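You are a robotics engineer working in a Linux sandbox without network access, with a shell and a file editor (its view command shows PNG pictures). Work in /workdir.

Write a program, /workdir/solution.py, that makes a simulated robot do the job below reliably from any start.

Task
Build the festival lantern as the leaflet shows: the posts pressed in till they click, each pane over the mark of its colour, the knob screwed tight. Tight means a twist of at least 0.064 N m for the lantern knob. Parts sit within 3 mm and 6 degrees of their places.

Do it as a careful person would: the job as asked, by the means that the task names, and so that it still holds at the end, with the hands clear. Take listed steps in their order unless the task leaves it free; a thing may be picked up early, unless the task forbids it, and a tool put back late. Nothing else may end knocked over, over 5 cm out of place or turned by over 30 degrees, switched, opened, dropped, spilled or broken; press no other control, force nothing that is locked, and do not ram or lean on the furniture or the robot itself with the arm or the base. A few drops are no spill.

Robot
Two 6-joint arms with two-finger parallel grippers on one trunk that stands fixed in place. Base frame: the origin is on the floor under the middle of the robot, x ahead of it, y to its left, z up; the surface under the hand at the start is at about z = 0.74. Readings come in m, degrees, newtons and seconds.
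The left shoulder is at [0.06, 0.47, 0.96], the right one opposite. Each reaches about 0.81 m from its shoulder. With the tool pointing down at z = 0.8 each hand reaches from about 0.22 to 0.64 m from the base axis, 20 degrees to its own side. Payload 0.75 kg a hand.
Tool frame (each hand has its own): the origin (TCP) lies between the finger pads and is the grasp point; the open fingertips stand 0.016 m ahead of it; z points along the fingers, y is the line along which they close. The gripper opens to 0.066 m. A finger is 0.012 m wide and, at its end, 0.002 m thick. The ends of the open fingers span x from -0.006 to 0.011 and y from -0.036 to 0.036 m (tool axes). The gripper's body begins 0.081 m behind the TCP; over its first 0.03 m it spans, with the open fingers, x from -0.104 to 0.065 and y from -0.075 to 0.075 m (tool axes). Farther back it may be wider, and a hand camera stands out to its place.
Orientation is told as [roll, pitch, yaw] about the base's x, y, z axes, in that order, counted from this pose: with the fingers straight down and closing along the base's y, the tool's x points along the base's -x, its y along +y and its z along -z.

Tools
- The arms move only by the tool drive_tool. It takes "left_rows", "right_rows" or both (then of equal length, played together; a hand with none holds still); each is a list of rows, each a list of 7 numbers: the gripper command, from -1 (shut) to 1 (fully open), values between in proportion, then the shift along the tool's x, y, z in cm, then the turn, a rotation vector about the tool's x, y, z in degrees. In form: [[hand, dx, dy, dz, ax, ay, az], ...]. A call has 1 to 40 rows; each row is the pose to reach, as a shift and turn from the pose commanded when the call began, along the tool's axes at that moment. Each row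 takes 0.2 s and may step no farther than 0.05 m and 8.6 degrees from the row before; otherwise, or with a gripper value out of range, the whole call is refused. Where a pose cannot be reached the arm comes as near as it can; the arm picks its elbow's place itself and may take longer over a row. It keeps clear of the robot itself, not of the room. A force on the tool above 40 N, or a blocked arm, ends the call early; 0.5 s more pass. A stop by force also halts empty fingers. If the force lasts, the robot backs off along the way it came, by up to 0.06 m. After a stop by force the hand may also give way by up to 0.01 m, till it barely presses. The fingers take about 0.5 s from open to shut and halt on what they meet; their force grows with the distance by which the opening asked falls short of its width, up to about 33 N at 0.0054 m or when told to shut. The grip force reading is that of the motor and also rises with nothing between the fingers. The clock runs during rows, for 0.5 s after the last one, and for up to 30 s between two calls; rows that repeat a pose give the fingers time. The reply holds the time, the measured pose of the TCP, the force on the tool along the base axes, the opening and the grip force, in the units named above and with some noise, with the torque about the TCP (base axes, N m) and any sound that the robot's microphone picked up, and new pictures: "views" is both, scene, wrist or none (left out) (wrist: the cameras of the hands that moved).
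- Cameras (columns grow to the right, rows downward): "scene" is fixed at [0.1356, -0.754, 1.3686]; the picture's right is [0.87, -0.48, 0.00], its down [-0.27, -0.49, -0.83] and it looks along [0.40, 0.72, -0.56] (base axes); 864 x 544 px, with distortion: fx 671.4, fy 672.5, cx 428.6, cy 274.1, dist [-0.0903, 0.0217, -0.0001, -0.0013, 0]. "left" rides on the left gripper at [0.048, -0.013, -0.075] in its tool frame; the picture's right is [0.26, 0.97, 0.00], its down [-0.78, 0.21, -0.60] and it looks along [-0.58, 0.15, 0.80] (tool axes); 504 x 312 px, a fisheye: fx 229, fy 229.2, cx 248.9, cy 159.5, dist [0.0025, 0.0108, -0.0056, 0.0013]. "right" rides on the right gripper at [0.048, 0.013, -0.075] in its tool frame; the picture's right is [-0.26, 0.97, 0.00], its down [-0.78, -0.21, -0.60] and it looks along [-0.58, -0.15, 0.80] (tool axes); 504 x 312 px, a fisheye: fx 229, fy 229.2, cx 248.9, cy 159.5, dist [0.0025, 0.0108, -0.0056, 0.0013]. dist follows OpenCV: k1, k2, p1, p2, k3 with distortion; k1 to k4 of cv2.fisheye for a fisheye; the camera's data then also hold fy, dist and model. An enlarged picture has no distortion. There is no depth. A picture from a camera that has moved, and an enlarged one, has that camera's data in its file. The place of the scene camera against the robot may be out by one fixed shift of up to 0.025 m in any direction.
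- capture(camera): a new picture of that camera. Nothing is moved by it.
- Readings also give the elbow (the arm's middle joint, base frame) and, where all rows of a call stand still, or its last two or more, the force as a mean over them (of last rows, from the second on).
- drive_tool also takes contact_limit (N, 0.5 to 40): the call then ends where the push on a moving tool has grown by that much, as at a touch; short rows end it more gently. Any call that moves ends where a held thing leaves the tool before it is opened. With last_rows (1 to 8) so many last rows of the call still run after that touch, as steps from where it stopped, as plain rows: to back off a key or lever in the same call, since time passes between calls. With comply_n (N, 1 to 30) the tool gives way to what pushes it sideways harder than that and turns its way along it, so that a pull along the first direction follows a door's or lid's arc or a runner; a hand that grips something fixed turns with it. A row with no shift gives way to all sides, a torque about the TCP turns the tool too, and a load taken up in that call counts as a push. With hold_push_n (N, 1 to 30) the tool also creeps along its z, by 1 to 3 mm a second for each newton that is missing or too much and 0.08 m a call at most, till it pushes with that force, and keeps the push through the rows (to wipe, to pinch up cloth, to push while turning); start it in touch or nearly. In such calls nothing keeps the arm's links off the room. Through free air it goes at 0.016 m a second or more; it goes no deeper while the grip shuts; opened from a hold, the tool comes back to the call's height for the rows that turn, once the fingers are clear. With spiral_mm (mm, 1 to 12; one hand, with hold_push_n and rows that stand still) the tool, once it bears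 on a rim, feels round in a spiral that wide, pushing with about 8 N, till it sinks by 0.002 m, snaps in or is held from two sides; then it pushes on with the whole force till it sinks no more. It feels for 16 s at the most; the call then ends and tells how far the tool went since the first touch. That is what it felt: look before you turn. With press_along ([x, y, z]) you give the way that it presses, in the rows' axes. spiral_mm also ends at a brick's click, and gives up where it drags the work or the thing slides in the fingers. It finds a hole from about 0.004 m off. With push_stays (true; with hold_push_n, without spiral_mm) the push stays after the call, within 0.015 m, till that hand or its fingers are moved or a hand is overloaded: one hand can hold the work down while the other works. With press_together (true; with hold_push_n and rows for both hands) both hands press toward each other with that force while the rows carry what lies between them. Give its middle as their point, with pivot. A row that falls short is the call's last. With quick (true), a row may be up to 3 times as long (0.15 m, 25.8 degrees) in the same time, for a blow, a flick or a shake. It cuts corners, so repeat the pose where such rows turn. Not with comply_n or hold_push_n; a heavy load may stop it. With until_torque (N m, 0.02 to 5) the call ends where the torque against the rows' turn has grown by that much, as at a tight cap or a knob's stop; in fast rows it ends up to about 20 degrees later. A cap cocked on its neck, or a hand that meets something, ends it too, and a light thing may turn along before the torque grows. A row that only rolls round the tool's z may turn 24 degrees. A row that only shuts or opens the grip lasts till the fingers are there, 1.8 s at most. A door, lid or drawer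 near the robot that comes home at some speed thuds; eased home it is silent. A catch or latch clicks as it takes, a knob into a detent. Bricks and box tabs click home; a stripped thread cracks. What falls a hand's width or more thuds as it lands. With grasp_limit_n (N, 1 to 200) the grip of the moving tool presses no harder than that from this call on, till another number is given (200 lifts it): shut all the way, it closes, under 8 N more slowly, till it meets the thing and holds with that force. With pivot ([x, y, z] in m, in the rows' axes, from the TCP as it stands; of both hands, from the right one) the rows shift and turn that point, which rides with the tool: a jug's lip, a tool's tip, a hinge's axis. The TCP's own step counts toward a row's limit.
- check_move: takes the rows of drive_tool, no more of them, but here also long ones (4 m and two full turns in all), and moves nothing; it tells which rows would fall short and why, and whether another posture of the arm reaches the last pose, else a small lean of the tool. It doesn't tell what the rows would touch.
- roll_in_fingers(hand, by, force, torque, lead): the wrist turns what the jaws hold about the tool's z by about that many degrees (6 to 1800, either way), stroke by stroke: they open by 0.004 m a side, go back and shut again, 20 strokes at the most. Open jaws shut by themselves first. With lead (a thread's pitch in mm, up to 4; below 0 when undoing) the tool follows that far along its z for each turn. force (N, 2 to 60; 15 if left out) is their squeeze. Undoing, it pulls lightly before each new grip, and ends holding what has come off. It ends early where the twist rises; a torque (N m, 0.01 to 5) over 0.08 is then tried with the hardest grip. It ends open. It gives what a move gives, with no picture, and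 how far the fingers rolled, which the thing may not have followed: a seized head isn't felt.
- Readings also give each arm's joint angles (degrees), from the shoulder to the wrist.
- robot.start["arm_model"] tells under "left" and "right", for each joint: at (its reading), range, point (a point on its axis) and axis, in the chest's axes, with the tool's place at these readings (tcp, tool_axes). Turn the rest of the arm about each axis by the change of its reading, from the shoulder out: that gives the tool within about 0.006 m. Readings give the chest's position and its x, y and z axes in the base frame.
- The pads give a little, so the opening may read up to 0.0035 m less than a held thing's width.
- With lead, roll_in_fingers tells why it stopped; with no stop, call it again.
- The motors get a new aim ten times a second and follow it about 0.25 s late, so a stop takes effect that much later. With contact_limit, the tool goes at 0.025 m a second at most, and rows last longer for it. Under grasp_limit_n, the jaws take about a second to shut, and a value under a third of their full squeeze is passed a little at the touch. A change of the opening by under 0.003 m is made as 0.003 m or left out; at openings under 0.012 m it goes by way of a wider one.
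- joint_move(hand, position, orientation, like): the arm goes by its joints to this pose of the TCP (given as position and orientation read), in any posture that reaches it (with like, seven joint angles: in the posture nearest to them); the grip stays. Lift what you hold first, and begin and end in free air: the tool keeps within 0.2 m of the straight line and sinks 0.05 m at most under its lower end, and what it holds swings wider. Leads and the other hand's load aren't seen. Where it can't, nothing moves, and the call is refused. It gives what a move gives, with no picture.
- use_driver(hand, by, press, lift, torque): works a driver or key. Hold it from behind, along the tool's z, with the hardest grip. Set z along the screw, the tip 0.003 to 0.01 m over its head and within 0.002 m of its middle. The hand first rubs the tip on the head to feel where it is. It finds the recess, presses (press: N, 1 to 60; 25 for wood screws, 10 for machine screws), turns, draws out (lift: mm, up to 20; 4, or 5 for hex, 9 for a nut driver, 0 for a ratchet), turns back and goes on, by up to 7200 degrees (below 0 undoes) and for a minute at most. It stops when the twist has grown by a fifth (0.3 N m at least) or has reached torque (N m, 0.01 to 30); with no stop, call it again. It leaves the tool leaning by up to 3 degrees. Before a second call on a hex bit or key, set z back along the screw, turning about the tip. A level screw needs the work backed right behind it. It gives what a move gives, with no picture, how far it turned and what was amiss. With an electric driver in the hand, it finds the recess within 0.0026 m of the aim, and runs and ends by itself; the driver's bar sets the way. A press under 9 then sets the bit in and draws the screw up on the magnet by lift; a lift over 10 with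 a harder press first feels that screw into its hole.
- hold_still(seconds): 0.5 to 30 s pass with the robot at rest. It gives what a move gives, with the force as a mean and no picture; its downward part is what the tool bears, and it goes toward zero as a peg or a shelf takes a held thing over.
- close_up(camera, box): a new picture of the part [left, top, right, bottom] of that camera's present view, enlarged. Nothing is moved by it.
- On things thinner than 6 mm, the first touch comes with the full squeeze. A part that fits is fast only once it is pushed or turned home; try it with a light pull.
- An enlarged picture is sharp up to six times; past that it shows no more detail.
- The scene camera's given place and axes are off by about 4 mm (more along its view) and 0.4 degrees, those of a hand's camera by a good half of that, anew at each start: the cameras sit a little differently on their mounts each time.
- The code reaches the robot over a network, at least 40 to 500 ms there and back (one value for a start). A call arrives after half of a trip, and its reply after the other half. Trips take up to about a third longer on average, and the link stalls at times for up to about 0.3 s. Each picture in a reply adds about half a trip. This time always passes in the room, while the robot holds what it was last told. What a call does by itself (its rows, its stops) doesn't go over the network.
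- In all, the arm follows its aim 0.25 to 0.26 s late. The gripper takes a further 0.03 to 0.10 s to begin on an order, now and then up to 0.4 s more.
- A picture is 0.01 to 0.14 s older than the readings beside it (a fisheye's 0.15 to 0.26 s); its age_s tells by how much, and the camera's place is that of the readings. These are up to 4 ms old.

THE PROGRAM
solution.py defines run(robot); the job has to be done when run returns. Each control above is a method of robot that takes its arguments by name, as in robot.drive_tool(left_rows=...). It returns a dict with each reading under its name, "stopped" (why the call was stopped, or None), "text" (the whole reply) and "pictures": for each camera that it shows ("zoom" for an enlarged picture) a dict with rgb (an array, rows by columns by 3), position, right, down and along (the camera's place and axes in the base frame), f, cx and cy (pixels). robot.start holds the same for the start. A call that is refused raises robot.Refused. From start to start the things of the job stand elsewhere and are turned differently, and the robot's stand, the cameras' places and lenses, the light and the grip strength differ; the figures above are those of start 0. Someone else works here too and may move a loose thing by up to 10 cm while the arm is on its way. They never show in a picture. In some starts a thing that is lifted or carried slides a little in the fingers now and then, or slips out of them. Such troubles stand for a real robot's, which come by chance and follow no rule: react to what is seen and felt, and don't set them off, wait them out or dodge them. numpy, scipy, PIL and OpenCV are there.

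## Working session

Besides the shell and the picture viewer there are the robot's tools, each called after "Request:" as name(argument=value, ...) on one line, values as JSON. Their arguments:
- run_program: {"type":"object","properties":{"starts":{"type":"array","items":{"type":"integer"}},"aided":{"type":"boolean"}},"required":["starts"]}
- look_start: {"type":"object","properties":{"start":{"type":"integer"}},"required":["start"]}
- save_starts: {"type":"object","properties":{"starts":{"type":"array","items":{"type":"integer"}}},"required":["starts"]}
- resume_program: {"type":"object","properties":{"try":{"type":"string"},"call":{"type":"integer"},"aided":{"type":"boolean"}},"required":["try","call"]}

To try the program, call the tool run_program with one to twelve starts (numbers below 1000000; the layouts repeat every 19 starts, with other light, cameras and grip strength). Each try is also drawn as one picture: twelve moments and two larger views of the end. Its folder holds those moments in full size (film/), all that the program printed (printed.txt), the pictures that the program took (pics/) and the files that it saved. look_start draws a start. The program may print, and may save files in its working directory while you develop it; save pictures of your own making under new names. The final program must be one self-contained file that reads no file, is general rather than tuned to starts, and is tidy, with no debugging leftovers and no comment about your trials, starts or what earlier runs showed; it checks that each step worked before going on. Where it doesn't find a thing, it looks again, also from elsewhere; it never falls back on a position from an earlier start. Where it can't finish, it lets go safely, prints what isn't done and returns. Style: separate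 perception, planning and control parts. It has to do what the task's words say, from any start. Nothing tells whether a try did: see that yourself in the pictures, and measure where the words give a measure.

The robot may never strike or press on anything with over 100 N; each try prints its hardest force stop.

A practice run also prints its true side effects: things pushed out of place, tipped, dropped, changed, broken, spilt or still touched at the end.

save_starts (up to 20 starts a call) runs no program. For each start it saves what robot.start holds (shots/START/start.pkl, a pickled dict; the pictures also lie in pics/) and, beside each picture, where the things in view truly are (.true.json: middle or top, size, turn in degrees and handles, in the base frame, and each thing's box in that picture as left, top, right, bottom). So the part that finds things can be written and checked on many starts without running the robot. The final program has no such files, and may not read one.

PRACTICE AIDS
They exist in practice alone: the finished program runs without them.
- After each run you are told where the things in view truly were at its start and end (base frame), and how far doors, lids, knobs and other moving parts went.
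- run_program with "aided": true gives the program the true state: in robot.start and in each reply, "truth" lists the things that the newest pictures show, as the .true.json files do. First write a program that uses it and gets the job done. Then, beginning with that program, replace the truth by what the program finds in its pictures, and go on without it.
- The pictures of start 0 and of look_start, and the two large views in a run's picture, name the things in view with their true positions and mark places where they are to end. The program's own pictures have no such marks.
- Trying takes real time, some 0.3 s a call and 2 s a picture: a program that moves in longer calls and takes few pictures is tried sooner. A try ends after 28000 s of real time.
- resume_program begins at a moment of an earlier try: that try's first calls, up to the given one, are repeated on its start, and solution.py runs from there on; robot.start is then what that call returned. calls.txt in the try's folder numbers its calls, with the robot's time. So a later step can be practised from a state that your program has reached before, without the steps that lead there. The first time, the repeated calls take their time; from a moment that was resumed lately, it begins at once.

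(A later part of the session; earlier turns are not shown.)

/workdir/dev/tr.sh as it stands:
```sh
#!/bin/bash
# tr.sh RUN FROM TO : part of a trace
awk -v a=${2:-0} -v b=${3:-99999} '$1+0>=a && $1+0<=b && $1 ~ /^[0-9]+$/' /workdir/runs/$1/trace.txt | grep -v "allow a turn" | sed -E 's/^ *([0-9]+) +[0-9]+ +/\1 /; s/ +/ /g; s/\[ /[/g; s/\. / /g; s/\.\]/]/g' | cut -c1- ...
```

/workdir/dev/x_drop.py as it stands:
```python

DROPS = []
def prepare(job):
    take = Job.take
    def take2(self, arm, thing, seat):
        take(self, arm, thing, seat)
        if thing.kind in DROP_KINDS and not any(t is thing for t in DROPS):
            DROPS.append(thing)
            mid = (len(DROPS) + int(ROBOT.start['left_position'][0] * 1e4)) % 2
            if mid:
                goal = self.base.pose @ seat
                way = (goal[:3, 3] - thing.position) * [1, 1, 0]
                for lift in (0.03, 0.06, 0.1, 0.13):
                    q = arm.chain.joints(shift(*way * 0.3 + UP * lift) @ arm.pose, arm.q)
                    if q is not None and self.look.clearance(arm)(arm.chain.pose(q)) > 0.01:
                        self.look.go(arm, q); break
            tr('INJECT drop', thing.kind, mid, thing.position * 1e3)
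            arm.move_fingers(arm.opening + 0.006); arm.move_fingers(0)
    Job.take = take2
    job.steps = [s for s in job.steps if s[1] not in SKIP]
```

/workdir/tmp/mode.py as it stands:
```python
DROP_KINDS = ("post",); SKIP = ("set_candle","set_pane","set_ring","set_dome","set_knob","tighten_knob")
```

Request:
run_program(starts=[141,142], aided=true)

```text
start 141: the program ran to its end; ended at 868 s after 325 calls; force stops 0; side effects: none; picture: runs/028_start141/film.png
truly, at the start (base frame, m): lantern base middle [0.404, 0.092, 0.751], turned 29.0 degrees; electric candle middle [0.666, -0.153, 0.769], turned -180.0 degrees; pink lantern pane middle [0.45, 0.416, 0.796], turned -89.0 degrees; orange lantern pane middle [0.312, 0.414, 0.796], turned -89.0 degrees; teal lantern pane middle [0.496, 0.417, 0.796], turned -89.0 degrees; pink lantern pane middle [0.542, 0.418, 0.796], turned -89.0 degrees; orange lantern pane middle [0.404, 0.416, 0.796], turned -89.0 degrees; teal lantern pane middle [0.358, 0.415, 0.796], turned -89.0 degrees; lantern crown ring middle [0.362, -0.19, 0.757], turned -90.0 degrees; lantern dome middle [0.376, -0.371, 0.772], turned -40.0 degrees; lantern post middle [0.314, 0.294, 0.81], turned -89.0 degrees; lantern post middle [0.36, 0.295, 0.81], turned -89.0 degrees; lantern post middle [0.406, 0.296, 0.81], turned -89.0 degrees; lantern post middle [0.452, 0.297, 0.81], turned -89.0 degrees; lantern post middle [0.498, 0.297, 0.81], turned -89.0 degrees; lantern post middle [0.544, 0.298, 0.81], turned -89.0 degrees
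truly, at the end (base frame, m): lantern base middle [0.295, 0.023, 0.751], turned 28.0 degrees; electric candle middle [0.666, -0.153, 0.769], turned -180.0 degrees; pink lantern pane middle [0.45, 0.416, 0.796], turned -89.0 degrees; orange lantern pane middle [0.312, 0.414, 0.796], turned -89.0 degrees; teal lantern pane middle [0.496, 0.417, 0.796], turned -89.0 degrees; pink lantern pane middle [0.542, 0.418, 0.796], turned -89.0 degrees; orange lantern pane middle [0.404, 0.416, 0.796], turned -89.0 degrees; teal lantern pane middle [0.358, 0.415, 0.796], turned -89.0 degrees; lantern crown ring middle [0.362, -0.19, 0.757], turned -90.0 degrees; lantern dome middle [0.376, -0.371, 0.772], turned -40.0 degrees; lantern post middle [0.292, -0.039, 0.813], turned -92.0 degrees; lantern post middle [0.347, -0.01, 0.813], turned -152.0 degrees; lantern post middle [0.357, 0.286, 0.769], turned 0.0 degrees; lantern post middle [0.452, 0.296, 0.81], turned -89.0 degrees; lantern post middle [0.498, 0.297, 0.81], turned -89.0 degrees; lantern post middle [0.544, 0.298, 0.81], turned -89.0 degrees
Stopped at a post: the fingers cannot get at the post.
Not done: a post, pressing a post in, a post, pressing a post in, a post, pressing a post in, a post, pressing a post in, clearing the hands
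left to do 9 ['78:the post has left the fingers', '115:the fingers cannot get at the post', '168:the post has left the fingers', '218:the post has left the fingers', '239:the fingers cannot get at the post', '259:the fingers cannot get at the post', '279:the fingers cannot get at the post', '299:the fingers cannot get at the post']
real 1445 s pics 138 cpu 293

start 142: the program ran to its end; ended at 612 s after 266 calls; force stops 0; side effects: none; picture: runs/028_start142/film.png
truly, at the start (base frame, m): lantern base middle [0.282, -0.071, 0.751], turned 20.0 degrees; electric candle middle [0.483, -0.266, 0.769], turned 124.0 degrees; pink lantern pane middle [0.361, 0.22, 0.796], turned -92.0 degrees; orange lantern pane middle [0.223, 0.225, 0.796], turned -92.0 degrees; teal lantern pane middle [0.407, 0.218, 0.796], turned -92.0 degrees; pink lantern pane middle [0.453, 0.216, 0.796], turned -92.0 degrees; orange lantern pane middle [0.315, 0.222, 0.796], turned -92.0 degrees; teal lantern pane middle [0.269, 0.224, 0.796], turned -92.0 degrees; lantern crown ring middle [0.262, -0.39, 0.757], turned -90.0 degrees; lantern dome middle [0.398, -0.39, 0.776], turned -90.0 degrees; lantern post middle [0.218, 0.105, 0.81], turned -92.0 degrees; lantern post middle [0.264, 0.104, 0.81], turned -92.0 degrees; lantern post middle [0.31, 0.102, 0.81], turned -92.0 degrees; lantern post middle [0.356, 0.1, 0.81], turned -92.0 degrees; lantern post middle [0.402, 0.098, 0.81], turned -92.0 degrees; lantern post middle [0.448, 0.096, 0.81], turned -92.0 degrees
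truly, at the end (base frame, m): lantern base middle [0.284, -0.044, 0.751], turned 23.0 degrees; electric candle middle [0.483, -0.266, 0.769], turned 124.0 degrees; pink lantern pane middle [0.361, 0.22, 0.796], turned -92.0 degrees; orange lantern pane middle [0.223, 0.225, 0.796], turned -92.0 degrees; teal lantern pane middle [0.407, 0.218, 0.796], turned -92.0 degrees; pink lantern pane middle [0.453, 0.216, 0.796], turned -92.0 degrees; orange lantern pane middle [0.315, 0.222, 0.796], turned -92.0 degrees; teal lantern pane middle [0.269, 0.224, 0.796], turned -92.0 degrees; lantern crown ring middle [0.262, -0.39, 0.757], turned -90.0 degrees; lantern dome middle [0.398, -0.39, 0.776], turned -90.0 degrees; lantern post middle [0.204, 0.075, 0.762], turned -152.0 degrees; lantern post middle [0.264, 0.104, 0.81], turned -92.0 degrees; lantern post middle [0.31, 0.102, 0.81], turned -92.0 degrees; lantern post middle [0.356, 0.1, 0.81], turned -92.0 degrees; lantern post middle [0.402, 0.098, 0.81], turned -92.0 degrees; lantern post middle [0.448, 0.096, 0.81], turned -92.0 degrees
Stopped at a post: the fingers cannot get at the post.
Not done: a post, pressing a post in, a post, pressing a post in, a post, pressing a post in, a post, pressing a post in, a post, pressing a post in, a post, pressing a post in, clearing the hands
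left to do 13 ['79:the post has left the fingers', '104:the fingers cannot get at the post', '146:the fingers missed the post', '190:the fingers missed the post', '230:the fingers missed the post', '260:the fingers cannot get at the post']
real 1161 s pics 119 cpu 242
```

```bash
cd /workdir
grep -n "INJECT\|RAISE\|CKPT" runs/028_start141/trace.txt | cut -c1-120; W=150 dev/tr.sh 028_start141 78 135 | grep -v "creep\|settle" | head -90
```

```text
82:  51   119 CKPT looking over the table
100:  67   161 CKPT drawing the base near
114:  76   180   INJECT drop post 1 [308.4 194.5 826. ]
119:  78   184     RAISE Upset the post has left the fingers
186: 115   296    RAISE Upset the fingers cannot get at the post
261: 158   404 CKPT a post
263: 158   404 CKPT pressing a post in
276: 166   423   INJECT drop post 0 [360.3 294.4 795.7]
281: 168   426     RAISE Upset the post has left the fingers
344: 206   505 CKPT a post
346: 206   505 CKPT pressing a post in
360: 216   526   INJECT drop post 1 [353.8 207.4 821.9]
365: 218   529     RAISE Upset the post has left the fingers
404: 239   596    RAISE Upset the fingers cannot get at the post
442: 259   660    RAISE Upset the fingers cannot get at the post
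480: 279   725    RAISE Upset the fingers cannot get at the post
518: 299   787    RAISE Upset the fingers cannot get at the post
556: 319   853    RAISE Upset the fingers cannot get at the post
78 move_fingers op 0.0 f 24
78 > put_in left post
78 > line_up left post
78 RAISE Upset the post has left the fingers
78 > take_stock
79 move_fingers op 20.0 f 0
81 go [244.8 111.9 951.4] [62 6 105 2 58 -1]
82 fit#46 base pic 82 share 0.94 n 267 [-0.3 0 0.6 -0.1 -0 0 ] at [291.1 24.4 762 ]
82 > find_part left post
82 > sits_right left post
83 fit#47 post pic 83 share 0.30 n 123 [-0 -0.2 0.3 -0.4 0.1 -0.2] at [288.6 -37.7 762.3]
83 < sits_right False
83 > search left
84 go [329 379 1032.2] [18 -14 110 2 83 -1]
85 > recognise left rack
85 fit#48 rack pic 85 share 0.54 n 1030 [1.4 0.1 0.2 -0.2 0.3 0.8] at [310.4 294.1 740.2]
85 fit#49 rack pic 85 share 0.39 n 745 [0.3 -0.1 -0.2 0.1 -0 0.6] at [300.3 311.9 739.8]
85 fit#50 rack pic 85 share 0.40 n 685 [-0.1 -0.5 0.6 -0.1 0.1 0.1] at [317.9 275.5 740.6]
86 fit#51 rack pic 86 share 0.73 n 1372 [1.1 0.3 -0.3 0.2 -0.1 0.4] at [311.5 294.4 739.9]
86 < recognise True
87 go [342 375 1038.1] [18 -11 107 2 83 -1]
88 fit#52 rack pic 88 share 0.72 n 1330 [0.1 -0.1 0 0 0.1 0.1] at [311.6 294.3 739.9]
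88 fit#53 rack pic 88 share 0.65 n 1078 [0.3 -0.2 -0.1 0.1 0 0.1] at [265.7 293.2 740 ]
88 fit#54 rack pic 88 share 0.65 n 1273 [0.1 -0.2 0.1 0 0 0.1] at [357.6 295.2 739.8]
89 fit#55 post pic 89 share 0.39 n 72 [-0.4 -1.3 0.1 -0.5 -0.1 -1.5] at [311.4 292.9 759 ]
90 go [239.9 311.5 931.9] [42 -23 140 2 52 -1]
92 go [253.6 215 944.2] [52 -3 117 2 65 80]
94 go [331.8 302.7 943.3] [31 -3 117 2 65 -82]
96 go [309.7 100.7 918.6] [56 21 89 2 69 30]
97 fit#56 post pic 97 share 0.35 n 60 [-0.8 -0.3 -2.1 0.4 -5.6 5.5] at [308.6 103.6 846.6]
97 fit#57 post pic 97 share 0.30 n 48 [-3 -1.6 -1.5 0.9 -4.6 5.8] at [306.5 102.3 847.2]
97 fit#58 post pic 97 share 0.26 n 57 [5.1 3.4 1.2 1 -4.4 3.9] at [362.9 73.9 765.3]
97 fit#59 post pic 97 share 0.29 n 65 [7.4 4.4 4.1 -0.5 -6.8 5.3] at [365.3 74.8 768.3]
98 go [267.8 88.2 910.5] [61 20 92 2 67 30]
99 fit#60 post pic 99 share 0.27 n 116 [-5.5 -6.4 3.5 0.1 1 2.1] at [276.3 106.7 776.3]
99 fit#61 post pic 99 share 0.29 n 144 [-5.8 -8.4 0.2 -1.7 2 3.7] at [276 104.7 773.1]
99 fit#62 post pic 99 share 0.23 n 90 [0.8 -1.6 4.6 -6.2 -1 3.8] at [300.5 31.7 840 ]
99 fit#63 post pic 99 share 0.25 n 114 [-0.9 -0.2 4.5 -5.6 0.1 3.4] at [298.7 33.1 840 ]
100 go [332.2 65.9 889.3] [56 31 79 2 69 30]
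101 fit#64 post pic 101 share 0.31 n 123 [-3.7 -5.6 3.2 -5.2 -2.1 -0.6] at [348.9 -3.7 778.7]
101 fit#65 post pic 101 share 0.30 n 148 [-0.4 0 -1.8 -0.8 0.9 1.1] at [352.2 1.9 773.7]
101 fit#66 post pic 101 share 0.32 n 120 [-4 0.2 -1.8 -0.7 -2.8 1.3] at [355 104.8 774.2]
101 fit#67 post pic 101 share 0.33 n 139 [-0.6 -5.6 -7.9 -2.7 1 0.3] at [358.3 99 768.1]
102 go [232.4 350.2 930.9] [34 -30 145 2 54 -1]
104 go [259.3 259.3 944.6] [46 -8 123 2 64 81]
106 go [325.6 356.6 944.6] [22 -8 122 2 64 -83]
108 go [398.9 314.5 934.8] [24 7 106 2 66 31]
109 fit#68 post pic 109 share 0.26 n 34 [-3.6 0.6 -1.4 0.2 -0.9 -0.1] at [407.9 328.7 870.1]
109 fit#69 post pic 109 share 0.29 n 37 [1.2 -0.2 0.6 -0.9 -3 2 ] at [412.6 328 872.1]
109 fit#70 post pic 109 share 0.31 n 72 [3.6 -3.2 2.8 -6.8 -1.5 -0.8] at [444.6 300.5 778.7]
109 fit#71 post pic 109 share 0.32 n 68 [5.7 -2 5.1 -4.7 -2.3 -1.3] at [446.7 301.7 781 ]
110 go [439.4 310.7 935.6] [22 14 96 2 68 31]
111 fit#72 post pic 111 share 0.31 n 65 [-7.4 -4.7 -1.2 -6.6 2.7 -5.8] at [481.2 300 776.8]
111 fit#73 post pic 111 share 0.32 n 63 [-3.9 -1.5 1.3 -5.6 2.3 -2.6] at [484.7 303.2 779.3]
111 fit#74 post pic 111 share 0.25 n 31 [-1.4 3.6 -0.9 -2.6 2.7 -2 ] at [445.1 329.7 868.7]
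111 fit#75 post pic 111 share 0.26 n 28 [-0.7 2.2 -0.8 -0.3 3.5 -2.7] at [445.7 328.4 868.7]
112 go [366.6 299.2 934.3] [29 3 111 2 65 31]
113 fit#76 post pic 113 share 0.66 n 158 [-0.9 -8.9 3.3 -1.3 0.9 15.2] at [390.1 290.8 778.2]
113 fit#77 post pic 113 share 0.74 n 178 [-0.5 -8.4 6.2 -1.3 0.9 2.1] at [390.5 291.4 781.1]
113 fit#78 post pic 113 share 0.68 n 130 [1.5 -6.5 5.7 -1.2 1.7 15.2] at [391.7 291.1 883.6]
113 fit#79 post pic 113 share 0.81 n 141 [0.9 -6.1 0.2 -1.3 0.7 1.9] at [391 291.6 878 ]
114 go [375.6 313.5 936.4] [26 4 110 2 65 -33]
115 fit#80 post pic 115 share 0.50 n 112 [-0.6 -1 0.7 0.7 0.4 -7.5] at [390.5 290.6 878.7]
115 fit#81 post pic 115 share 0.50 n 84 [0.7 -0.4 0.8 -0.3 -0.8 -2.9] at [391.7 291.3 878.8]
115 fit#82 post pic 115 share 0.46 n 109 [-0 -0.8 -0.8 -0.4 -1 -7.8] at [390.5 290.6 774.2]
115 fit#83 post pic 115 share 0.44 n 110 [-0.1 1.1 -0 1 0.8 -2 ] at [390.5 292.5 775 ]
115 > set_post
115 > mount left post
115 > take left post
115 RAISE Upset the fingers cannot get at the post
115 > take_stock
117 go [245 115.1 953.8] [62 6 105 2 58 -1]
118 fit#84 base pic 118 share 0.93 n 263 [0.2 0.2 -0 0 0 -0 ] at [291.3 24.5 762 ]
118 > find_part left post
118 > sits_right left post
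119 fit#85 post pic 119 share 0.30 n 122 [0.6 -0 0.2 -0.4 -0.2 0 ] at [289.5 -37.4 762.2]
119 < sits_right False
119 > search left
120 go [329.5 379.7 1032.8] [18 -14 110 2 83 -1]
121 > recognise left rack
121 fit#86 rack pic 121 share 0.51 n 953 [2.2 -1.5 -0.8 -0.1 0 1.8] at [311.2 292.5 739.2]
121 fit#87 rack pic 121 share 0.40 n 762 [0.3 0.2 -0.7 0.1 -0.1 0.5] at [300.3 312.2 739.3]
121 fit#88 rack pic 121 share 0.41 n 756 [1.3 1.6 -1.3 -0.1 0.1 4.5] at [319.3 277.6 738.7]
122 fit#89 rack pic 122 share 0.73 n 1360 [0.4 1.8 0.6 0 0.2 -0.6] at [311.6 294.2 739.8]
122 < recognise True
123 go [342.1 375.5 1039.4] [18 -11 107 2 83 -1]
124 fit#90 rack pic 124 share 0.71 n 1326 [0.1 -0.1 0.2 0.1 0.1 0.1] at [311.7 294.2 740 ]
124 fit#91 rack pic 124 share 0.64 n 1071 [0.2 -0.1 0.1 0.1 0 0.1] at [265.8 293.2 740.1]
124 fit#92 rack pic 124 share 0.65 n 1280 [0.1 -0.1 0.2 0.1 0.1 0.1] at [357.7 295.2 739.9]
125 fit#93 post pic 125 share 0.38 n 70 [-0.4 -1.3 -0 -0.6 0.5 -0.5] at [311.4 292.9 759 ]
```

View /workdir/runs/028_start141/film.png

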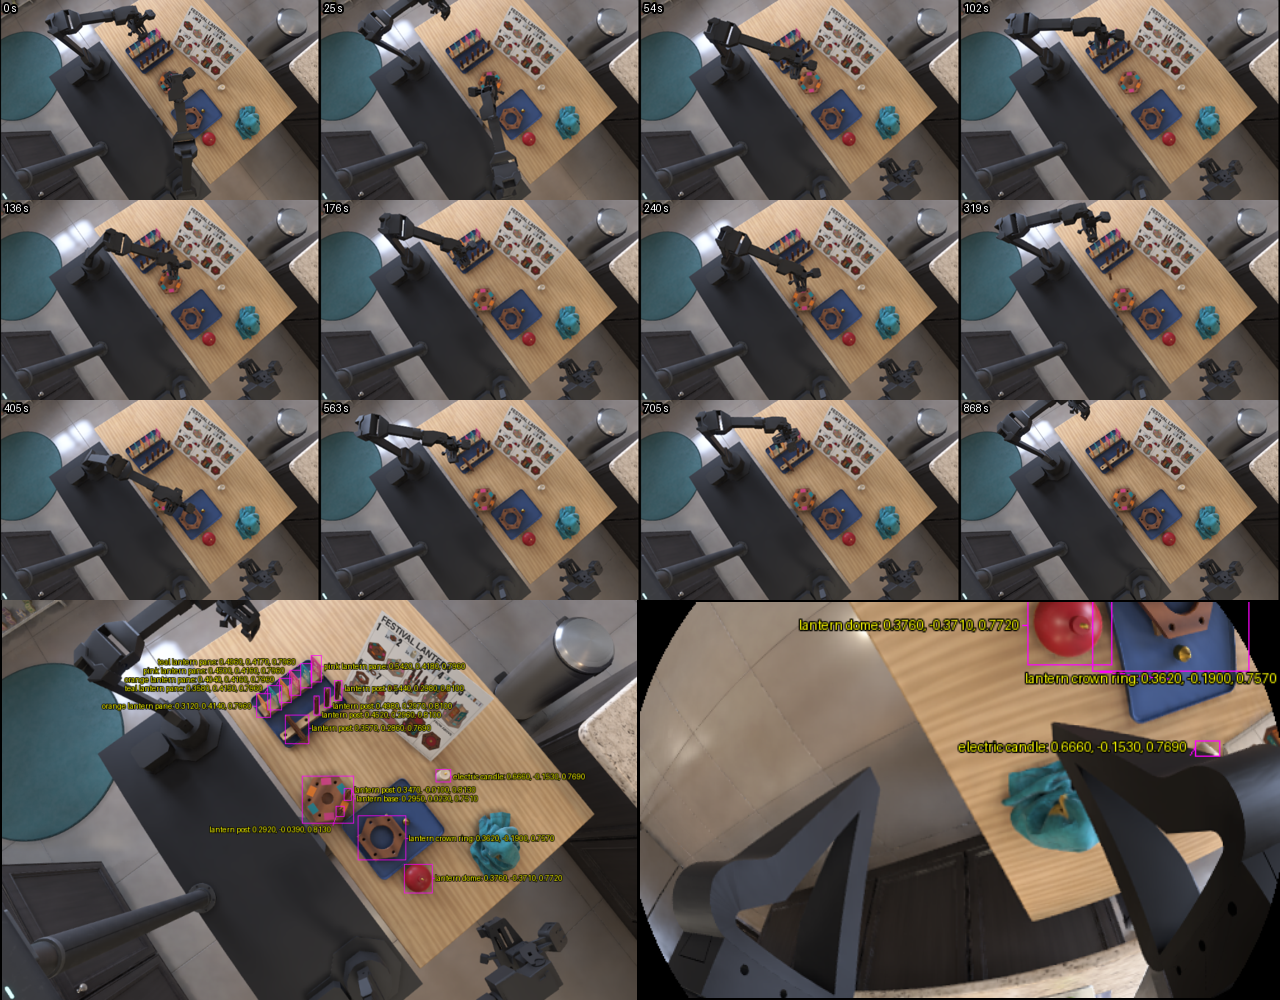

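```bash
cd /workdir && W=130 dev/tr.sh 028_start141 126 158 | grep -v "creep" | head -70; echo; W=130 dev/tr.sh 028_start141 226 239 | grep -v "creep" | head -40
```

```text
126 go [268 342 929.4] [31 -22 140 2 52 -1]
128 go [300.2 254 943.9] [42 -2 116 2 65 79]
130 go [361.6 354.6 943.8] [20 -2 116 2 65 -82]
132 go [276 209.9 918.4] [50 3 115 2 60 31]
133 fit#94 post pic 133 share 0.89 n 247 [4.3 -4.2 -1.8 0.4 1.2 -16.3] at [307.2 194 752.2]
133 fit#95 post pic 133 share 0.58 n 149 [5.2 -4.8 7.3 -0.2 -2 -4.2] at [308.1 193.4 761.2]
133 fit#96 post pic 133 share 0.81 n 173 [5.6 -4.7 -2.3 0.4 -0.3 -16.3] at [307 194.9 854.6]
133 fit#97 post pic 133 share 0.78 n 160 [4.8 -4.6 -4.8 -0.4 -0.9 13.5] at [306.1 195 852.1]
134 go [299.2 220.6 915.5] [45 5 114 2 60 -34]
135 fit#98 post pic 135 share 0.87 n 237 [-0.1 0.2 0.2 0.4 -0.4 -0 ] at [307.1 194.2 752.3]
135 fit#99 post pic 135 share 0.63 n 168 [1.2 -3.9 -0.5 -0.8 -0.8 11 ] at [308.3 190.1 751.7]
135 fit#100 post pic 135 share 0.83 n 177 [-1.1 -0.1 1.4 -0.4 -0.8 -0.1] at [306.9 194.6 856.5]
135 fit#101 post pic 135 share 0.71 n 153 [-0.3 -3.2 -1.4 -0.2 -0.7 10.7] at [307.8 191.5 853.8]
135 > set_post
135 > mount left post
135 > take left post
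135 > grasp left post 0.0380 0.0540 0.0000
136 go [308.7 194.5 903.7] [48 10 109 2 60 -12]
137 fit#102 post pic 137 share 0.94 n 192 [0 -0.5 -0.1 -0.3 0 0.4] at [307.1 193.6 752.2]
140 settle miss 0.78 calls 1 wl -0.39 q [48 15 112 2 51 -12]
141 sink [0.1 -0.4 -1 ] F [-0.6 1.3 1 ]
142 move_fingers op 16.6 f 30
143 > put_in left post
143 > line_up left post
144 fit#103 post pic 144 share 0.90 n 178 [-0.4 0.3 0.1 0.3 -0.1 0.1] at [307.7 192.8 786.2]
145 go [290.6 -42 891.4] [65 48 48 2 83 2]
146 fit#104 base pic 146 share 0.96 n 230 [-0.5 -0.6 -0.6 0 0 0 ] at [290.8 23.9 761.4]
147 fit#105 post pic 147 share 0.91 n 181 [-0.1 0.1 0.3 -0 0 -0 ] at [289.5 -41 800.3]
149 > lower left post
149 > enter left post
150 settle miss 0.38 calls 1 wl -0.42 q [65 49 50 2 81 2]
151 sink [-0.8 2.7 -1.7] F [-2 5.7 -0.6]
151 height 6.3
151 < enter True
152 height -0.1
153 ! drive_tool {'heard': 'snap'}
153 bear_down 10 at [290.8 -41 850.8] F [0.9 -2.5 11.9] op 16.6
154 press clicks 1 calls 2
154 height -1.4
154 < lower True
156 move_fingers op 37.6 f 0
157 > check_seated left post
158 fit#106 base pic 158 share 0.96 n 237 [-0 -0.1 0.1 0 -0 0.1] at [290.8 23.9 761.5]
158 > sits_right left post
158 fit#107 post pic 158 share 0.79 n 152 [-0.5 0.3 -0.7 0.1 -0 -0.3] at [288 -37.8 760.7]
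158 < sits_right True
158 CKPT a post
158 > press_post
158 CKPT pressing a post in
158 > set_post
158 > mount left post
158 > take left post
158 > grasp left post 0.0380 0.0540 0.0000

226 fit#131 rack pic 226 share 0.76 n 1119 [3 -0.7 -0.3 -0.1 -0.2 1.1] at [311.7 294.1 740.1]
226 < recognise True
227 go [340.3 376.2 1040.2] [18 -11 107 2 83 -1]
228 fit#132 rack pic 228 share 0.71 n 1038 [0.2 -0.1 0.3 0 0.1 0.1] at [311.9 293.9 740.4]
228 fit#133 rack pic 228 share 0.62 n 788 [0.4 -0.2 -0.1 0.1 -0 0.1] at [266.1 292.9 740.1]
228 fit#134 rack pic 228 share 0.61 n 928 [0.2 0 0.1 0 0 0.1] at [357.9 295.1 740.1]
229 fit#135 post pic 229 share 0.30 n 57 [1.1 -0.8 0.5 0.3 -0.6 -0.5] at [405 295.4 759.4]
230 go [300.2 308.4 933.7] [34 -13 132 2 51 -1]
232 go [326.6 217.8 944.4] [43 6 106 2 67 78]
234 go [392.5 312.9 945 ] [24 6 106 2 67 -81]
236 go [329.3 286 880 ] [34 4 122 2 52 31]
237 fit#136 post pic 237 share 0.66 n 320 [2.6 -5.1 1.3 -3.7 -2.1 0 ] at [355 228.4 766.5]
237 fit#137 post pic 237 share 0.72 n 349 [-2.7 -3.4 16.2 -2.8 24.2 0.8] at [349.7 230.2 781.4]
237 fit#138 post pic 237 share 0.65 n 323 [-4.5 4.3 2.9 -2.3 5 0.7] at [348 340.8 772.5]
237 fit#139 post pic 237 share 0.75 n 363 [0.8 0.9 -0.5 -1.4 10.1 1.3] at [353.3 337.4 769.2]
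238 go [343.1 307.3 880.2] [29 4 122 2 52 -34]
239 fit#140 post pic 239 share 0.90 n 439 [-1 2.5 0.6 1.1 1.1 0.1] at [352.3 339.8 769.7]
239 fit#141 post pic 239 share 0.70 n 340 [-2.8 -1.5 6.6 0.1 -11.4 -0.4] at [350.5 335.9 775.8]
239 fit#142 post pic 239 share 0.92 n 468 [-1.5 0.9 1 -0.6 0.7 -0.3] at [353.6 235.3 768.2]
239 fit#143 post pic 239 share 0.70 n 356 [-1.6 1 -1.5 -1.1 -9.4 -0.5] at [353.4 235.4 765.7]
239 > set_post
239 > mount left post
239 > take left post
239 RAISE Upset the fingers cannot get at the post
239 > take_stock
```

```bash
cd /workdir && W=130 dev/tr.sh 028_start142 90 150 | grep -v "creep\|rack pic\|go \[" | head -70
```

```text
90 fit#57 post pic 90 share 0.40 n 93 [-0.5 -1.2 0.7 0.9 0.6 -0.6] at [218.6 106.5 759.4]
98 fit#58 post pic 98 share 0.40 n 140 [2.3 3.7 -3.4 1.9 1.1 -11.5] at [267.1 60.6 762.5]
98 fit#59 post pic 98 share 0.39 n 170 [3.4 4.2 -4.5 5.2 -8.7 -7 ] at [268.2 61.1 761.4]
98 fit#60 post pic 98 share 0.39 n 194 [-2.9 -6.8 -0.5 1.4 1.3 -5.2] at [317 -36.9 766 ]
98 fit#61 post pic 98 share 0.38 n 162 [-4.8 -7.6 -2 2.2 3.2 -7.3] at [315.1 -37.7 764.5]
100 fit#62 post pic 100 share 0.35 n 108 [-3.7 0.1 0.3 1.3 -2.7 1.8] at [263.4 60.7 762.8]
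100 fit#63 post pic 100 share 0.34 n 136 [-2.4 -0.9 3.4 0.9 2.8 4.1] at [264.8 59.7 765.9]
100 fit#64 post pic 100 share 0.37 n 128 [-0 -0.1 0.2 0.2 -1.3 1.9] at [303.8 -35.7 759.4]
100 fit#65 post pic 100 share 0.34 n 145 [-0.9 -0.3 0.3 0.6 -2.1 -0.8] at [303 -35.9 759.5]
102 fit#66 post pic 102 share 0.50 n 225 [-4.4 9.1 -0.9 0.5 -0.2 -1.1] at [341.4 58.2 754.8]
102 fit#67 post pic 102 share 0.51 n 220 [5.1 13.7 -5.6 13.6 -0.8 -0.1] at [350.9 62.8 750.1]
102 fit#68 post pic 102 share 0.49 n 224 [2.9 11 0.5 0.4 -0.5 -1.1] at [245.9 60.6 749.2]
102 fit#69 post pic 102 share 0.44 n 176 [3.5 8.2 -4.1 -5.6 -2.7 -1.4] at [246.5 57.7 744.5]
104 fit#70 post pic 104 share 0.57 n 107 [-0.2 0.1 -0.5 4.2 0.7 1.6] at [350.7 62.9 749.6]
104 fit#71 post pic 104 share 0.59 n 94 [0.4 4.9 -1.4 -5.6 0.5 1.2] at [351.3 67.7 748.6]
104 fit#72 post pic 104 share 0.53 n 121 [-0.1 -2.1 1.2 4.1 0.9 1.5] at [248.1 63.1 743.2]
104 fit#73 post pic 104 share 0.54 n 119 [-0.1 -3 2.2 9.6 1.1 1.7] at [248.1 62.2 744.2]
104 > set_post
104 > mount left post
104 > take left post
104 RAISE Upset the fingers cannot get at the post
104 > take_stock
107 fit#74 base pic 107 share 0.95 n 279 [0.2 -0.3 0.4 -0 0 -0 ] at [286.3 -40.8 762 ]
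107 > find_part left post
107 > sits_right left post
108 fit#75 post pic 108 share 0.21 n 87 [-0.3 -0.2 0.6 0 0.8 0.5] at [335.8 -77.7 762.6]
108 < sits_right False
108 > search left
110 > recognise left rack
111 < recognise True
114 fit#83 post pic 114 share 0.45 n 104 [-0.2 0.1 -0.2 -0.4 0.2 -0.4] at [219.2 107.7 758.6]
122 fit#84 post pic 122 share 0.28 n 117 [-7.9 -2.8 -1.4 -0.5 -1.7 6 ] at [298.8 -10.4 764.3]
122 fit#85 post pic 122 share 0.29 n 124 [-9.6 -3.7 -2.5 -0.1 -3.9 6.6] at [297.1 -11.3 763.2]
122 fit#86 post pic 122 share 0.29 n 119 [2 0.5 2.1 -1.5 -2.8 5.9] at [342.6 -104.3 769.3]
122 fit#87 post pic 122 share 0.30 n 149 [-4.1 -1.2 -1.7 1.9 0.8 3.9] at [336.6 -106.1 765.6]
124 fit#88 post pic 124 share 0.30 n 124 [3.9 0.1 1.8 -0.1 1.2 -0.8] at [293.9 6.9 766.9]
124 fit#89 post pic 124 share 0.29 n 113 [11.9 -0.2 6.6 4.5 0.1 -7.8] at [302 6.7 771.8]
124 fit#90 post pic 124 share 0.30 n 142 [3.2 -0.7 1.1 2.4 0.8 0.3] at [285.4 -96.5 766.1]
124 fit#91 post pic 124 share 0.28 n 118 [8.3 2.4 2.4 -0.4 1.2 2.6] at [290.5 -93.4 767.5]
126 fit#92 post pic 126 share 0.31 n 121 [-3 -9.5 -0.1 3.9 1 8.3] at [262.3 -9.1 778.1]
126 fit#93 post pic 126 share 0.28 n 105 [-1.4 -5.9 -0.5 1.1 -1 1.7] at [263.9 -5.4 777.7]
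126 fit#94 post pic 126 share 0.31 n 147 [-1.4 -4 0.2 1 1.5 0.8] at [363.1 -24.9 760.4]
126 fit#95 post pic 126 share 0.32 n 129 [1.9 -2.8 -1.1 2.4 0.9 3.7] at [366.4 -23.7 759.2]
134 fit#96 post pic 134 share 0.54 n 92 [7.2 4 5.6 -0.8 -5.1 2.7] at [294.3 53.8 755.2]
134 fit#97 post pic 134 share 0.51 n 62 [-0.4 -0.6 -1.2 -1.7 1.9 -0.5] at [286.8 49.3 748.3]
134 fit#98 post pic 134 share 0.57 n 82 [-6.3 2.8 -1.7 -2.8 -7.9 3.9] at [234.3 62.9 839.1]
134 fit#99 post pic 134 share 0.59 n 45 [1.4 6.1 -0.3 -1.5 2.5 1.3] at [242 66.2 840.5]
136 fit#100 post pic 136 share 0.56 n 132 [-2.6 2.7 -1.6 -3.5 -4.8 -3.8] at [239.4 68.9 838.9]
136 fit#101 post pic 136 share 0.53 n 107 [-0.3 1.5 -0.3 -2.5 -1.9 -1.5] at [241.7 67.7 840.2]
136 fit#102 post pic 136 share 0.59 n 149 [4.4 -6.4 2.2 -6.3 -3 0.3] at [289.1 48.3 749.7]
136 fit#103 post pic 136 share 0.55 n 140 [3.8 -6.3 1.4 -4 -4.2 -3.4] at [288.6 48.4 749 ]
136 > set_post
136 > mount left post
136 > take left post
136 > grasp left post 0.0320 0.0441 0.0000
138 fit#104 post pic 138 share 0.52 n 63 [-0.4 -0.4 0.1 0.2 -0.4 1.4] at [288.7 47.8 749.8]
141 settle miss 0.64 calls 1 wl -0.43 q [73 38 78 -16 79 20]
142 sink [-0.8 0.1 -1.4] F [-0.8 2.9 0.7]
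143 move_fingers op 0.0 f 26
145 move_fingers op 32.0 f 0
146 RAISE Upset the fingers missed the post
146 > take_stock
149 fit#105 base pic 149 share 0.95 n 273 [0.1 -0.5 -0.1 -0 0 0.2] at [286.4 -41.3 761.9]
149 > find_part left post
149 > sits_right left post
150 fit#106 post pic 150 share 0.22 n 93 [0 -0.4 0.2 -0.1 -0.2 0.1] at [336.4 -78.3 762 ]
150 < sits_right False
150 > search left
```

```bash
cd /workdir/dev && cat m28.py; for b in 019 020 021 022 023 027; do python3 m28.py $b 2>&1 | cut -c1-170; done | head -70; grep -l "left the fingers\|not in the fingers\|held thing\|leaves the tool" ../runs/0{19,2}*/trace.txt
```

```text
# true slides: height of the held thing relative to the tool (truth), from grasp to later pictures
from lib import *
NAMES={'post':'post','pane':'pane','ring':'ring','dome':'dome','candle':'candle','knob':'knob'}
tot=0; out=[]
for run in sys.argv[1:]:
  for folder in sorted(glob.glob('/workdir/runs/%s*'%run)):
    r=Run(folder); lines=open(folder+'/trace.txt').read().split('\n'); last=None; ref=None
    grasps=[(int(l.split()[0]),l.split()[4],l.split()[5]) for l in lines if '> take ' in l]
    for gi,(c,side,kind) in enumerate(grasps):
        end=grasps[gi+1][0] if gi+1<len(grasps) else 10**9; a=r.arms[side]; pre=None; g=None; hs=[]
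        for n in range(c+1,min(end,len(r.log))):
            name,k,rep=r.log[n]
            if side+'_position' in rep:
                a.absorb(rep); grip=k.get(side+'_rows',[[None]])[0][0]
                if grip==-1 and g is None: g=a.pose.copy()
                if g is not None and grip is not None and grip>-1: break
            if name=='close_up':
                tr=[t for t in rep.get('truth',[]) if kind in t['name'] and 'tray' not in t['name']]
                if not tr: continue
                t=min(tr,key=lambda t:norm((np.array(t['centre'])-apply(a.pose,PAD))*[1,1,.4]))
                if g is None: pre=t
                elif pre is not None and norm((np.array(t['centre'])-apply(a.pose,PAD))[:2])<.075:
                    hs.append((n,((t['centre'][2]-apply(a.pose,PAD)[2])-(pre['centre'][2]-apply(g,PAD)[2]))*1e3,t.get('tilt')))
        tot+=1
        if hs and (max(abs(h[1]) for h in hs)>3.5 or max(h[2] or 0 for h in hs)>4): print(os.path.basename(folder),kind,[(n,round(h,1),t) for n,h,t in hs][:5])
print(tot,'carries')
019_start100 candle [(79, np.float64(-0.3), 1), (81, np.float64(-6.5), 1), (82, np.float64(-6.5), 1)]
019_start102 post [(154, np.float64(0.4), 1), (156, np.float64(0.8), 2), (157, np.float64(0.8), 2), (169, np.float64(22.2), 3), (171, np.float64(22.3), 4)]
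019_start103 candle [(71, np.float64(-0.6), 1), (73, np.float64(-4.5), 2), (74, np.float64(-4.5), 2)]
019_start103 post [(198, np.float64(0.2), 0), (200, np.float64(-1.9), 1), (201, np.float64(-2.9), 1), (212, np.float64(6.0), 0), (214, np.float64(5.9), 0)]
019_start107 post [(229, np.float64(2.5), 1), (231, np.float64(1.0), 1), (232, np.float64(1.0), 1), (246, np.float64(13.6), 3), (248, np.float64(13.0), 2)]
019_start108 post [(206, np.float64(0.5), 1), (208, np.float64(1.8), 1), (209, np.float64(1.8), 1), (221, np.float64(9.7), 1), (223, np.float64(8.6), 0)]
59 carries
020_start111 pane [(297, np.float64(-0.6), 1), (299, np.float64(-3.8), 0), (300, np.float64(-3.8), 0)]
020_start114 post [(128, np.float64(0.7), 0), (130, np.float64(2.6), 1), (131, np.float64(2.6), 1), (138, np.float64(2.4), 0), (140, np.float64(2.4), 0)]
53 carries
021_start104 pane [(316, np.float64(-0.2), 1), (318, np.float64(-5.0), 1), (319, np.float64(-5.0), 1)]
021_start114 post [(176, np.float64(0.3), 0), (178, np.float64(3.7), 2), (179, np.float64(3.7), 2)]
021_start114 post [(249, np.float64(0.4), 0), (251, np.float64(3.7), 1), (252, np.float64(3.7), 1)]
021_start114 post [(286, np.float64(1.0), 0), (288, np.float64(3.6), 2), (289, np.float64(3.6), 2)]
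021_start114 pane [(488, np.float64(-0.2), 0), (490, np.float64(4.2), 1), (491, np.float64(4.2), 1)]
021_start117 pane [(452, np.float64(-0.6), 0), (454, np.float64(-3.7), 1), (455, np.float64(-4.7), 1)]
91 carries
022_start119 candle [(80, np.float64(0.5), 1), (82, np.float64(-5.6), 1), (83, np.float64(-5.6), 1)]
022_start119 pane [(335, np.float64(0.5), 1), (337, np.float64(-2.3), 1), (338, np.float64(-4.3), 0), (346, np.float64(-1.4), 0)]
022_start119 ring [(488, np.float64(-0.3), 1), (490, np.float64(-4.9), 1), (491, np.float64(-4.9), 1)]
022_start119 dome [(512, np.float64(0.2), 0), (514, np.float64(-5.0), 2), (515, np.float64(-5.0), 2)]
022_start119 knob [(535, np.float64(-3.1), 11)]
022_start120 pane [(488, np.float64(0.3), 0), (490, np.float64(-5.6), 1), (491, np.float64(-5.6), 1), (499, np.float64(-5.1), 1)]
87 carries
023_start122 candle [(78, np.float64(0.4), 2), (80, np.float64(-3.5), 2), (81, np.float64(-3.5), 2)]
023_start123 pane [(299, np.float64(0.2), 1), (301, np.float64(-7.7), 1), (302, np.float64(-7.7), 1), (312, np.float64(-7.6), 1)]
023_start123 pane [(325, np.float64(-0.1), 1), (327, np.float64(-5.5), 1), (328, np.float64(-5.5), 1), (341, np.float64(-5.5), 1), (343, np.float64(-5.3), 1)]
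023_start123 ring [(499, np.float64(0.4), 1), (501, np.float64(-9.4), 2), (502, np.float64(-9.4), 2)]
96 carries
027_start126 pane [(372, np.float64(-0.3), 0), (374, np.float64(-3.9), 1), (375, np.float64(-3.9), 1), (383, np.float64(-3.9), 1)]
027_start127 pane [(461, np.float64(0.7), 1), (463, np.float64(-5.3), 2), (464, np.float64(-5.3), 2), (474, np.float64(-5.4), 0)]
027_start128 post [(311, np.float64(0.8), 1), (313, np.float64(-3.8), 1), (314, np.float64(-3.8), 1)]
027_start128 pane [(459, np.float64(0.3), 0), (461, np.float64(-8.0), 1), (462, np.float64(-8.0), 1), (472, np.float64(-7.8), 1)]
027_start128 pane [(486, np.float64(-0.3), 0), (488, np.float64(-8.7), 1), (489, np.float64(-8.7), 1), (498, np.float64(-8.6), 1)]
027_start129 pane [(338, np.float64(-0.1), 0), (340, np.float64(-4.9), 1), (341, np.float64(-5.9), 1), (352, np.float64(-5.6), 0)]
027_start129 pane [(441, np.float64(0.5), 0), (443, np.float64(-10.2), 0), (444, np.float64(-10.2), 0), (455, np.float64(-9.8), 0)]
027_start132 pane [(317, np.float64(0.3), 1), (319, np.float64(0.1), 0), (320, np.float64(0.1), 0), (331, np.float64(-4.0), 1)]
027_start132 pane [(345, np.float64(-0.6), 1), (347, np.float64(-0.5), 1), (348, np.float64(-0.5), 1), (356, np.float64(-3.7), 1)]
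027_start132 pane [(370, np.float64(0.5), 1), (372, np.float64(-0.5), 0), (373, np.float64(-0.5), 0), (376, np.float64(-4.4), 10), (377, np.float64(-4.4), 10)]
027_start133 post [(177, np.float64(0.2), 0), (179, np.float64(3.5), 1), (180, np.float64(3.5), 1), (193, np.float64(3.4), 1), (195, np.float64(3.6), 1)]
027_start133 post [(271, np.float64(-0.0), 0), (273, np.float64(4.1), 1), (274, np.float64(4.1), 1)]
027_start133 pane [(353, np.float64(-0.6), 1), (355, np.float64(2.2), 0), (356, np.float64(2.2), 0), (364, np.float64(6.4), 1)]
027_start133 pane [(377, np.float64(-0.1), 1), (379, np.float64(3.7), 1), (380, np.float64(3.7), 1), (392, np.float64(3.6), 1)]
027_start133 pane [(493, np.float64(-0.6), 1), (495, np.float64(4.2), 1), (496, np.float64(4.2), 1), (507, np.float64(3.8), 0)]
027_start133 pane [(520, np.float64(-0.3), 1), (522, np.float64(3.9), 1), (523, np.float64(2.9), 1), (539, np.float64(3.8), 0)]
027_start138 candle [(89, np.float64(-0.3), 1), (91, np.float64(-6.0), 1), (92, np.float64(-6.0), 1)]
027_start138 ring [(593, np.float64(0.8), 1), (595, np.float64(-3.5), 0), (596, np.float64(-3.5), 0)]
027_start138 dome [(615, np.float64(0.1), 0), (617, np.float64(-4.5), 2), (618, np.float64(-4.5), 2)]
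027_start140 pane [(318, np.float64(0.3), 1), (320, np.float64(-5.2), 1), (321, np.float64(-5.2), 1), (331, np.float64(-5.3), 0)]
027_start140 pane [(429, np.float64(-0.0), 0), (431, np.float64(-4.1), 1), (432, np.float64(-4.1), 1), (440, np.float64(-4.3), 1)]
186 carries
../runs/019_start106/trace.txt
../runs/019_start110/trace.txt
../runs/020_start101/trace.txt
../runs/020_start104/trace.txt
../runs/020_start111/trace.txt
../runs/020_start112/trace.txt
../runs/020_start113/trace.txt
../runs/027_start132/trace.txt
../runs/028_start141/trace.txt
../runs/028_start142/trace.txt
```

```bash
cd /workdir && for r in 019_start106 019_start110 020_start101 020_start104 020_start111 020_start112 020_start113; do echo $r; grep -B7 -m1 "left the fingers\|not in the fingers\|held thing\|leaves the tool" runs/$r/trace.txt | cut -c1-170; done | head -70; W=170 dev/tr.sh 022_start119 528 560 | grep -v "creep" | head -30
```

```text
019_start106
 114   237    creep 1 miss [-1.1  0.1 -1.5  0.4  0.4 -0.2] F [ 2.1 -3.6 -0.4] op 16.6
 114   237   > lower left post
 114   237    > enter left post
 120   246     settle miss 0.87 calls 6 wl -0.20 q [58. 50. 48.  2. 70. -3.]
 121   248     sink [-0.4 -0.2 -1.6] F [ 0.5 -0.4  1.1]
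 122   250    creep 5 miss [ 0.5 -2.8  4.9 -0.7 -0.6 -0.1] F [-1.9  5.3  6.4] op 16.6
 122   250    height 3.9
 125   255     ! drive_tool stopped in row 2 (left hand): the held thing left the tool; the commanded pose is now the measured one {}
019_start110
 439   874     creep 4 miss [ 1.4 -0.1  0.9 -0.2 -0.2 -0.1] F [ 4.8  2.5 -1.1] op 47.6
 440   875     creep 3 miss [-0.5 -0.1 -0.8 -0.   0.1  0. ] F [0.6 1.1 2. ] op 47.6
 442   878     settle miss 0.89 calls 2 wl -0.20 q [26. 40. 79.  3. 62.  7.]
 443   880     sink [-0.  -0.3 -0.3] F [-3.3 -0.9  1.1]
 444   882     move_fingers op 21.7 f 26
 445   884    creep 6 miss [ 0.6  0.4 -0.9 -0.   0.2 -0.1] F [ 0.5 -0.2 -4.2] op 4.5
 445   884   > line_up right dome
 445   884    RAISE Upset the dome has left the fingers
020_start101
 488   990    go [238.  -43.8 913.7] [ 69.  25.  84.  -1.  69. -45.]
 489   990    fit#143 base pic 489 share 0.71 n 1049 [ 0.8  0.1 -0.1 -0.3 -0.2 -0. ] at [287.5 -84.1 761.2]
 490   995    creep 3 miss [ 0.8  0.6 -0.7  0.1 -0.2 -0.1] F [-0.6 -3.3 -0.4] op 33.8
 491   997    creep 3 miss [-0.8  0.7  2.6 -0.2 -0.1 -0.1] F [ 0.2  1.3 10.4] op 33.5
 495  1003    settle miss 1.83 calls 4 wl -0.11 q [ 69.  27.  86.  -2.  64. -44.]
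 496  1006    sink [ 0.2  4.  10.2] F [-1.2 -3.1 15.3]
 497  1007    move_fingers op 16.6 f 25
 498  1011   ! drive_tool stopped in row 10 (right hand): the held thing left the tool; the commanded pose is now the measured one {}
020_start104
 375   648    go [236.6  -7.2 916.4] [ 68.  31.  73.   1.  78. -46.]
 376   648    fit#111 base pic 376 share 0.67 n 1005 [ 0.1  0.4 -0.2  0.2 -0.1  0. ] at [287.1 -42.9 761.3]
 377   652    creep 3 miss [ 0.7 -2.   1.   0.2 -0.1 -0.1] F [-0.2 -0.3  1.3] op 34.3
 378   654    creep 4 miss [-0.5 -0.1  3.3 -0.2  0.  -0.5] F [-1.2 -2.8 11.7] op 33.7
 379   655    settle miss 0.49 calls 1 wl -0.13 q [ 69.  33.  76.   1.  73. -46.]
 380   657    sink [ 1.   3.5 11.2] F [-3.6 -8.  17. ]
 381   658    move_fingers op 16.3 f 33
 382   661   ! drive_tool stopped in row 9 (right hand): the held thing left the tool; the commanded pose is now the measured one {}
020_start111
 361   678    go [236.9  10.2 916.2] [ 70.  35.  67.  -1.  78. -47.]
 362   678    fit#111 base pic 362 share 0.69 n 1045 [-0.3 -0.4  0.3  0.1 -0.1  0. ] at [289.1 -27.3 761. ]
 363   683    creep 3 miss [-0.7  0.1 -0.9 -0.1 -0.  -0.4] F [ 0.6 -0.7  0.8] op 34.4
 364   685    creep 3 miss [ 0.6  0.8  2.9  0.  -0.1 -0.1] F [-0.3  0.   8.9] op 34.0
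 366   687    settle miss 0.60 calls 2 wl -0.24 q [ 70.  36.  71.  -1.  72. -47.]
 367   690    sink [ 1.   2.5 10.7] F [-1.6 -5.1 13.1]
 368   691    move_fingers op 16.6 f 30
 369   694   ! drive_tool stopped in row 10 (right hand): the held thing left the tool; the commanded pose is now the measured one {}
020_start112
 418   789    go [259.2   4.  920.9] [ 65.  35.  67.   7.  76. -54.]
 419   789    fit#118 base pic 419 share 0.69 n 1011 [-2.3 -0.5 -0.4  0.5 -0.3  0.5] at [308.6 -27.3 762.9]
 420   795    creep 4 miss [ 1.3  0.2  1.7  0.1  0.1 -0.2] F [ 0.6 -0.3  1.7] op 33.8
 421   797    creep 4 miss [-0.1  1.6  3.3  0.3 -0.1  0. ] F [-0.1  0.1 13.3] op 33.2
 421   797    settle miss 0.87 calls 0 wl -0.22 q [ 65.  35.  71.   7.  70. -54.]
 422   799    sink [ 0.2  2.  11. ] F [-1.1 -3.9 15.1]
 423   800    move_fingers op 16.5 f 30
 424   805   ! drive_tool stopped in row 20 (right hand): the held thing left the tool; the commanded pose is now the measured one {}
020_start113
 389   689    go [241.6 -49.4 913.1] [ 67.  24.  85.  -2.  72. -38.]
 390   689    fit#119 base pic 390 share 0.69 n 1029 [ 0.7 -0.2  0.5 -0.  -0.   0.4] at [288.9 -92.3 760.1]
 391   694    creep 3 miss [-1.4 -0.6 -2.1 -0.   0.3  0.2] F [ 0.1 -1.1  0.5] op 33.8
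 392   695    creep 3 miss [ 0.8  2.5  3.5  0.2  0.1 -0.1] F [-0.6 -0.6  8.4] op 33.5
 392   695    settle miss 0.44 calls 0 wl -0.31 q [ 67.  27.  87.  -2.  68. -39.]
 393   697    sink [ 0.9  2.8 11.5] F [-2.7 -5.4 18.2]
 394   698    move_fingers op 16.5 f 28
 395   702   ! drive_tool stopped in row 16 (right hand): the held thing left the tool; the commanded pose is now the measured one {}
528 fit#160 knob pic 528 share 0.83 n 61 [1.6 5.3 1 -0.4 -0.2 0 ] at [447.6 -544.1 742.2]
531 settle miss 0.61 calls 1 wl -0.23 q [-13 28 109 6 42 -13]
532 sink [-0.4 0.3 -0.3] F [-0.4 0.1 1.4]
533 move_fingers op 26.7 f 24
534 > put_in right knob
534 > line_up right knob
535 fit#161 knob pic 535 share 0.53 n 32 [-0.3 1.6 -2.7 0.1 0.3 0.6] at [450.2 -541.6 767.4]
536 go [291.2 -83.9 1005.9] [57 18 76 6 86 -1]
537 fit#162 base pic 537 share 0.95 n 142 [0.3 -0.2 0 -0 0 -0 ] at [290.5 -79.7 762.1]
537 fit#163 dome pic 537 share 0.56 n 63 [0.2 0.9 -0 -0 -0 -0 ] at [290.8 -79.5 873 ]
538 fit#164 knob pic 538 share 0.61 n 36 [-0 1.1 -1.6 1.4 -0.7 0.4] at [289.9 -80.8 981.8]
540 > lower right knob
540 > enter right knob
540 settle miss 0.44 calls 0 wl -0.23 q [57 20 80 6 81 -1]
541 sink [-0.2 -0.9 -0.1] F [-2.3 -3.6 0.4]
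541 < enter True
543 bear_down 3 at [291.2 -81.5 958.1] F [0.1 1.3 1.4] op 23.2
544 press clicks 0 calls 2
544 height 0.5
544 < lower True
546 move_fingers op 46.3 f 0
547 > check_seated right knob
548 fit#165 base pic 548 share 0.93 n 189 [0.1 -0.4 0.1 -0 0 0.1] at [290.6 -80 762.2]
548 > sits_right right knob
548 fit#166 knob pic 548 share 0.75 n 54 [-0.7 -0.3 1.2 0.1 -0.1 -0 ] at [290.2 -80.4 934.4]
548 < sits_right True
548 CKPT the knob
548 > tighten_knob
548 > grasp right knob 0.0460 0.0385
549 go [292.9 -79.1 988.9] [57 19 77 6 84 -160]
```

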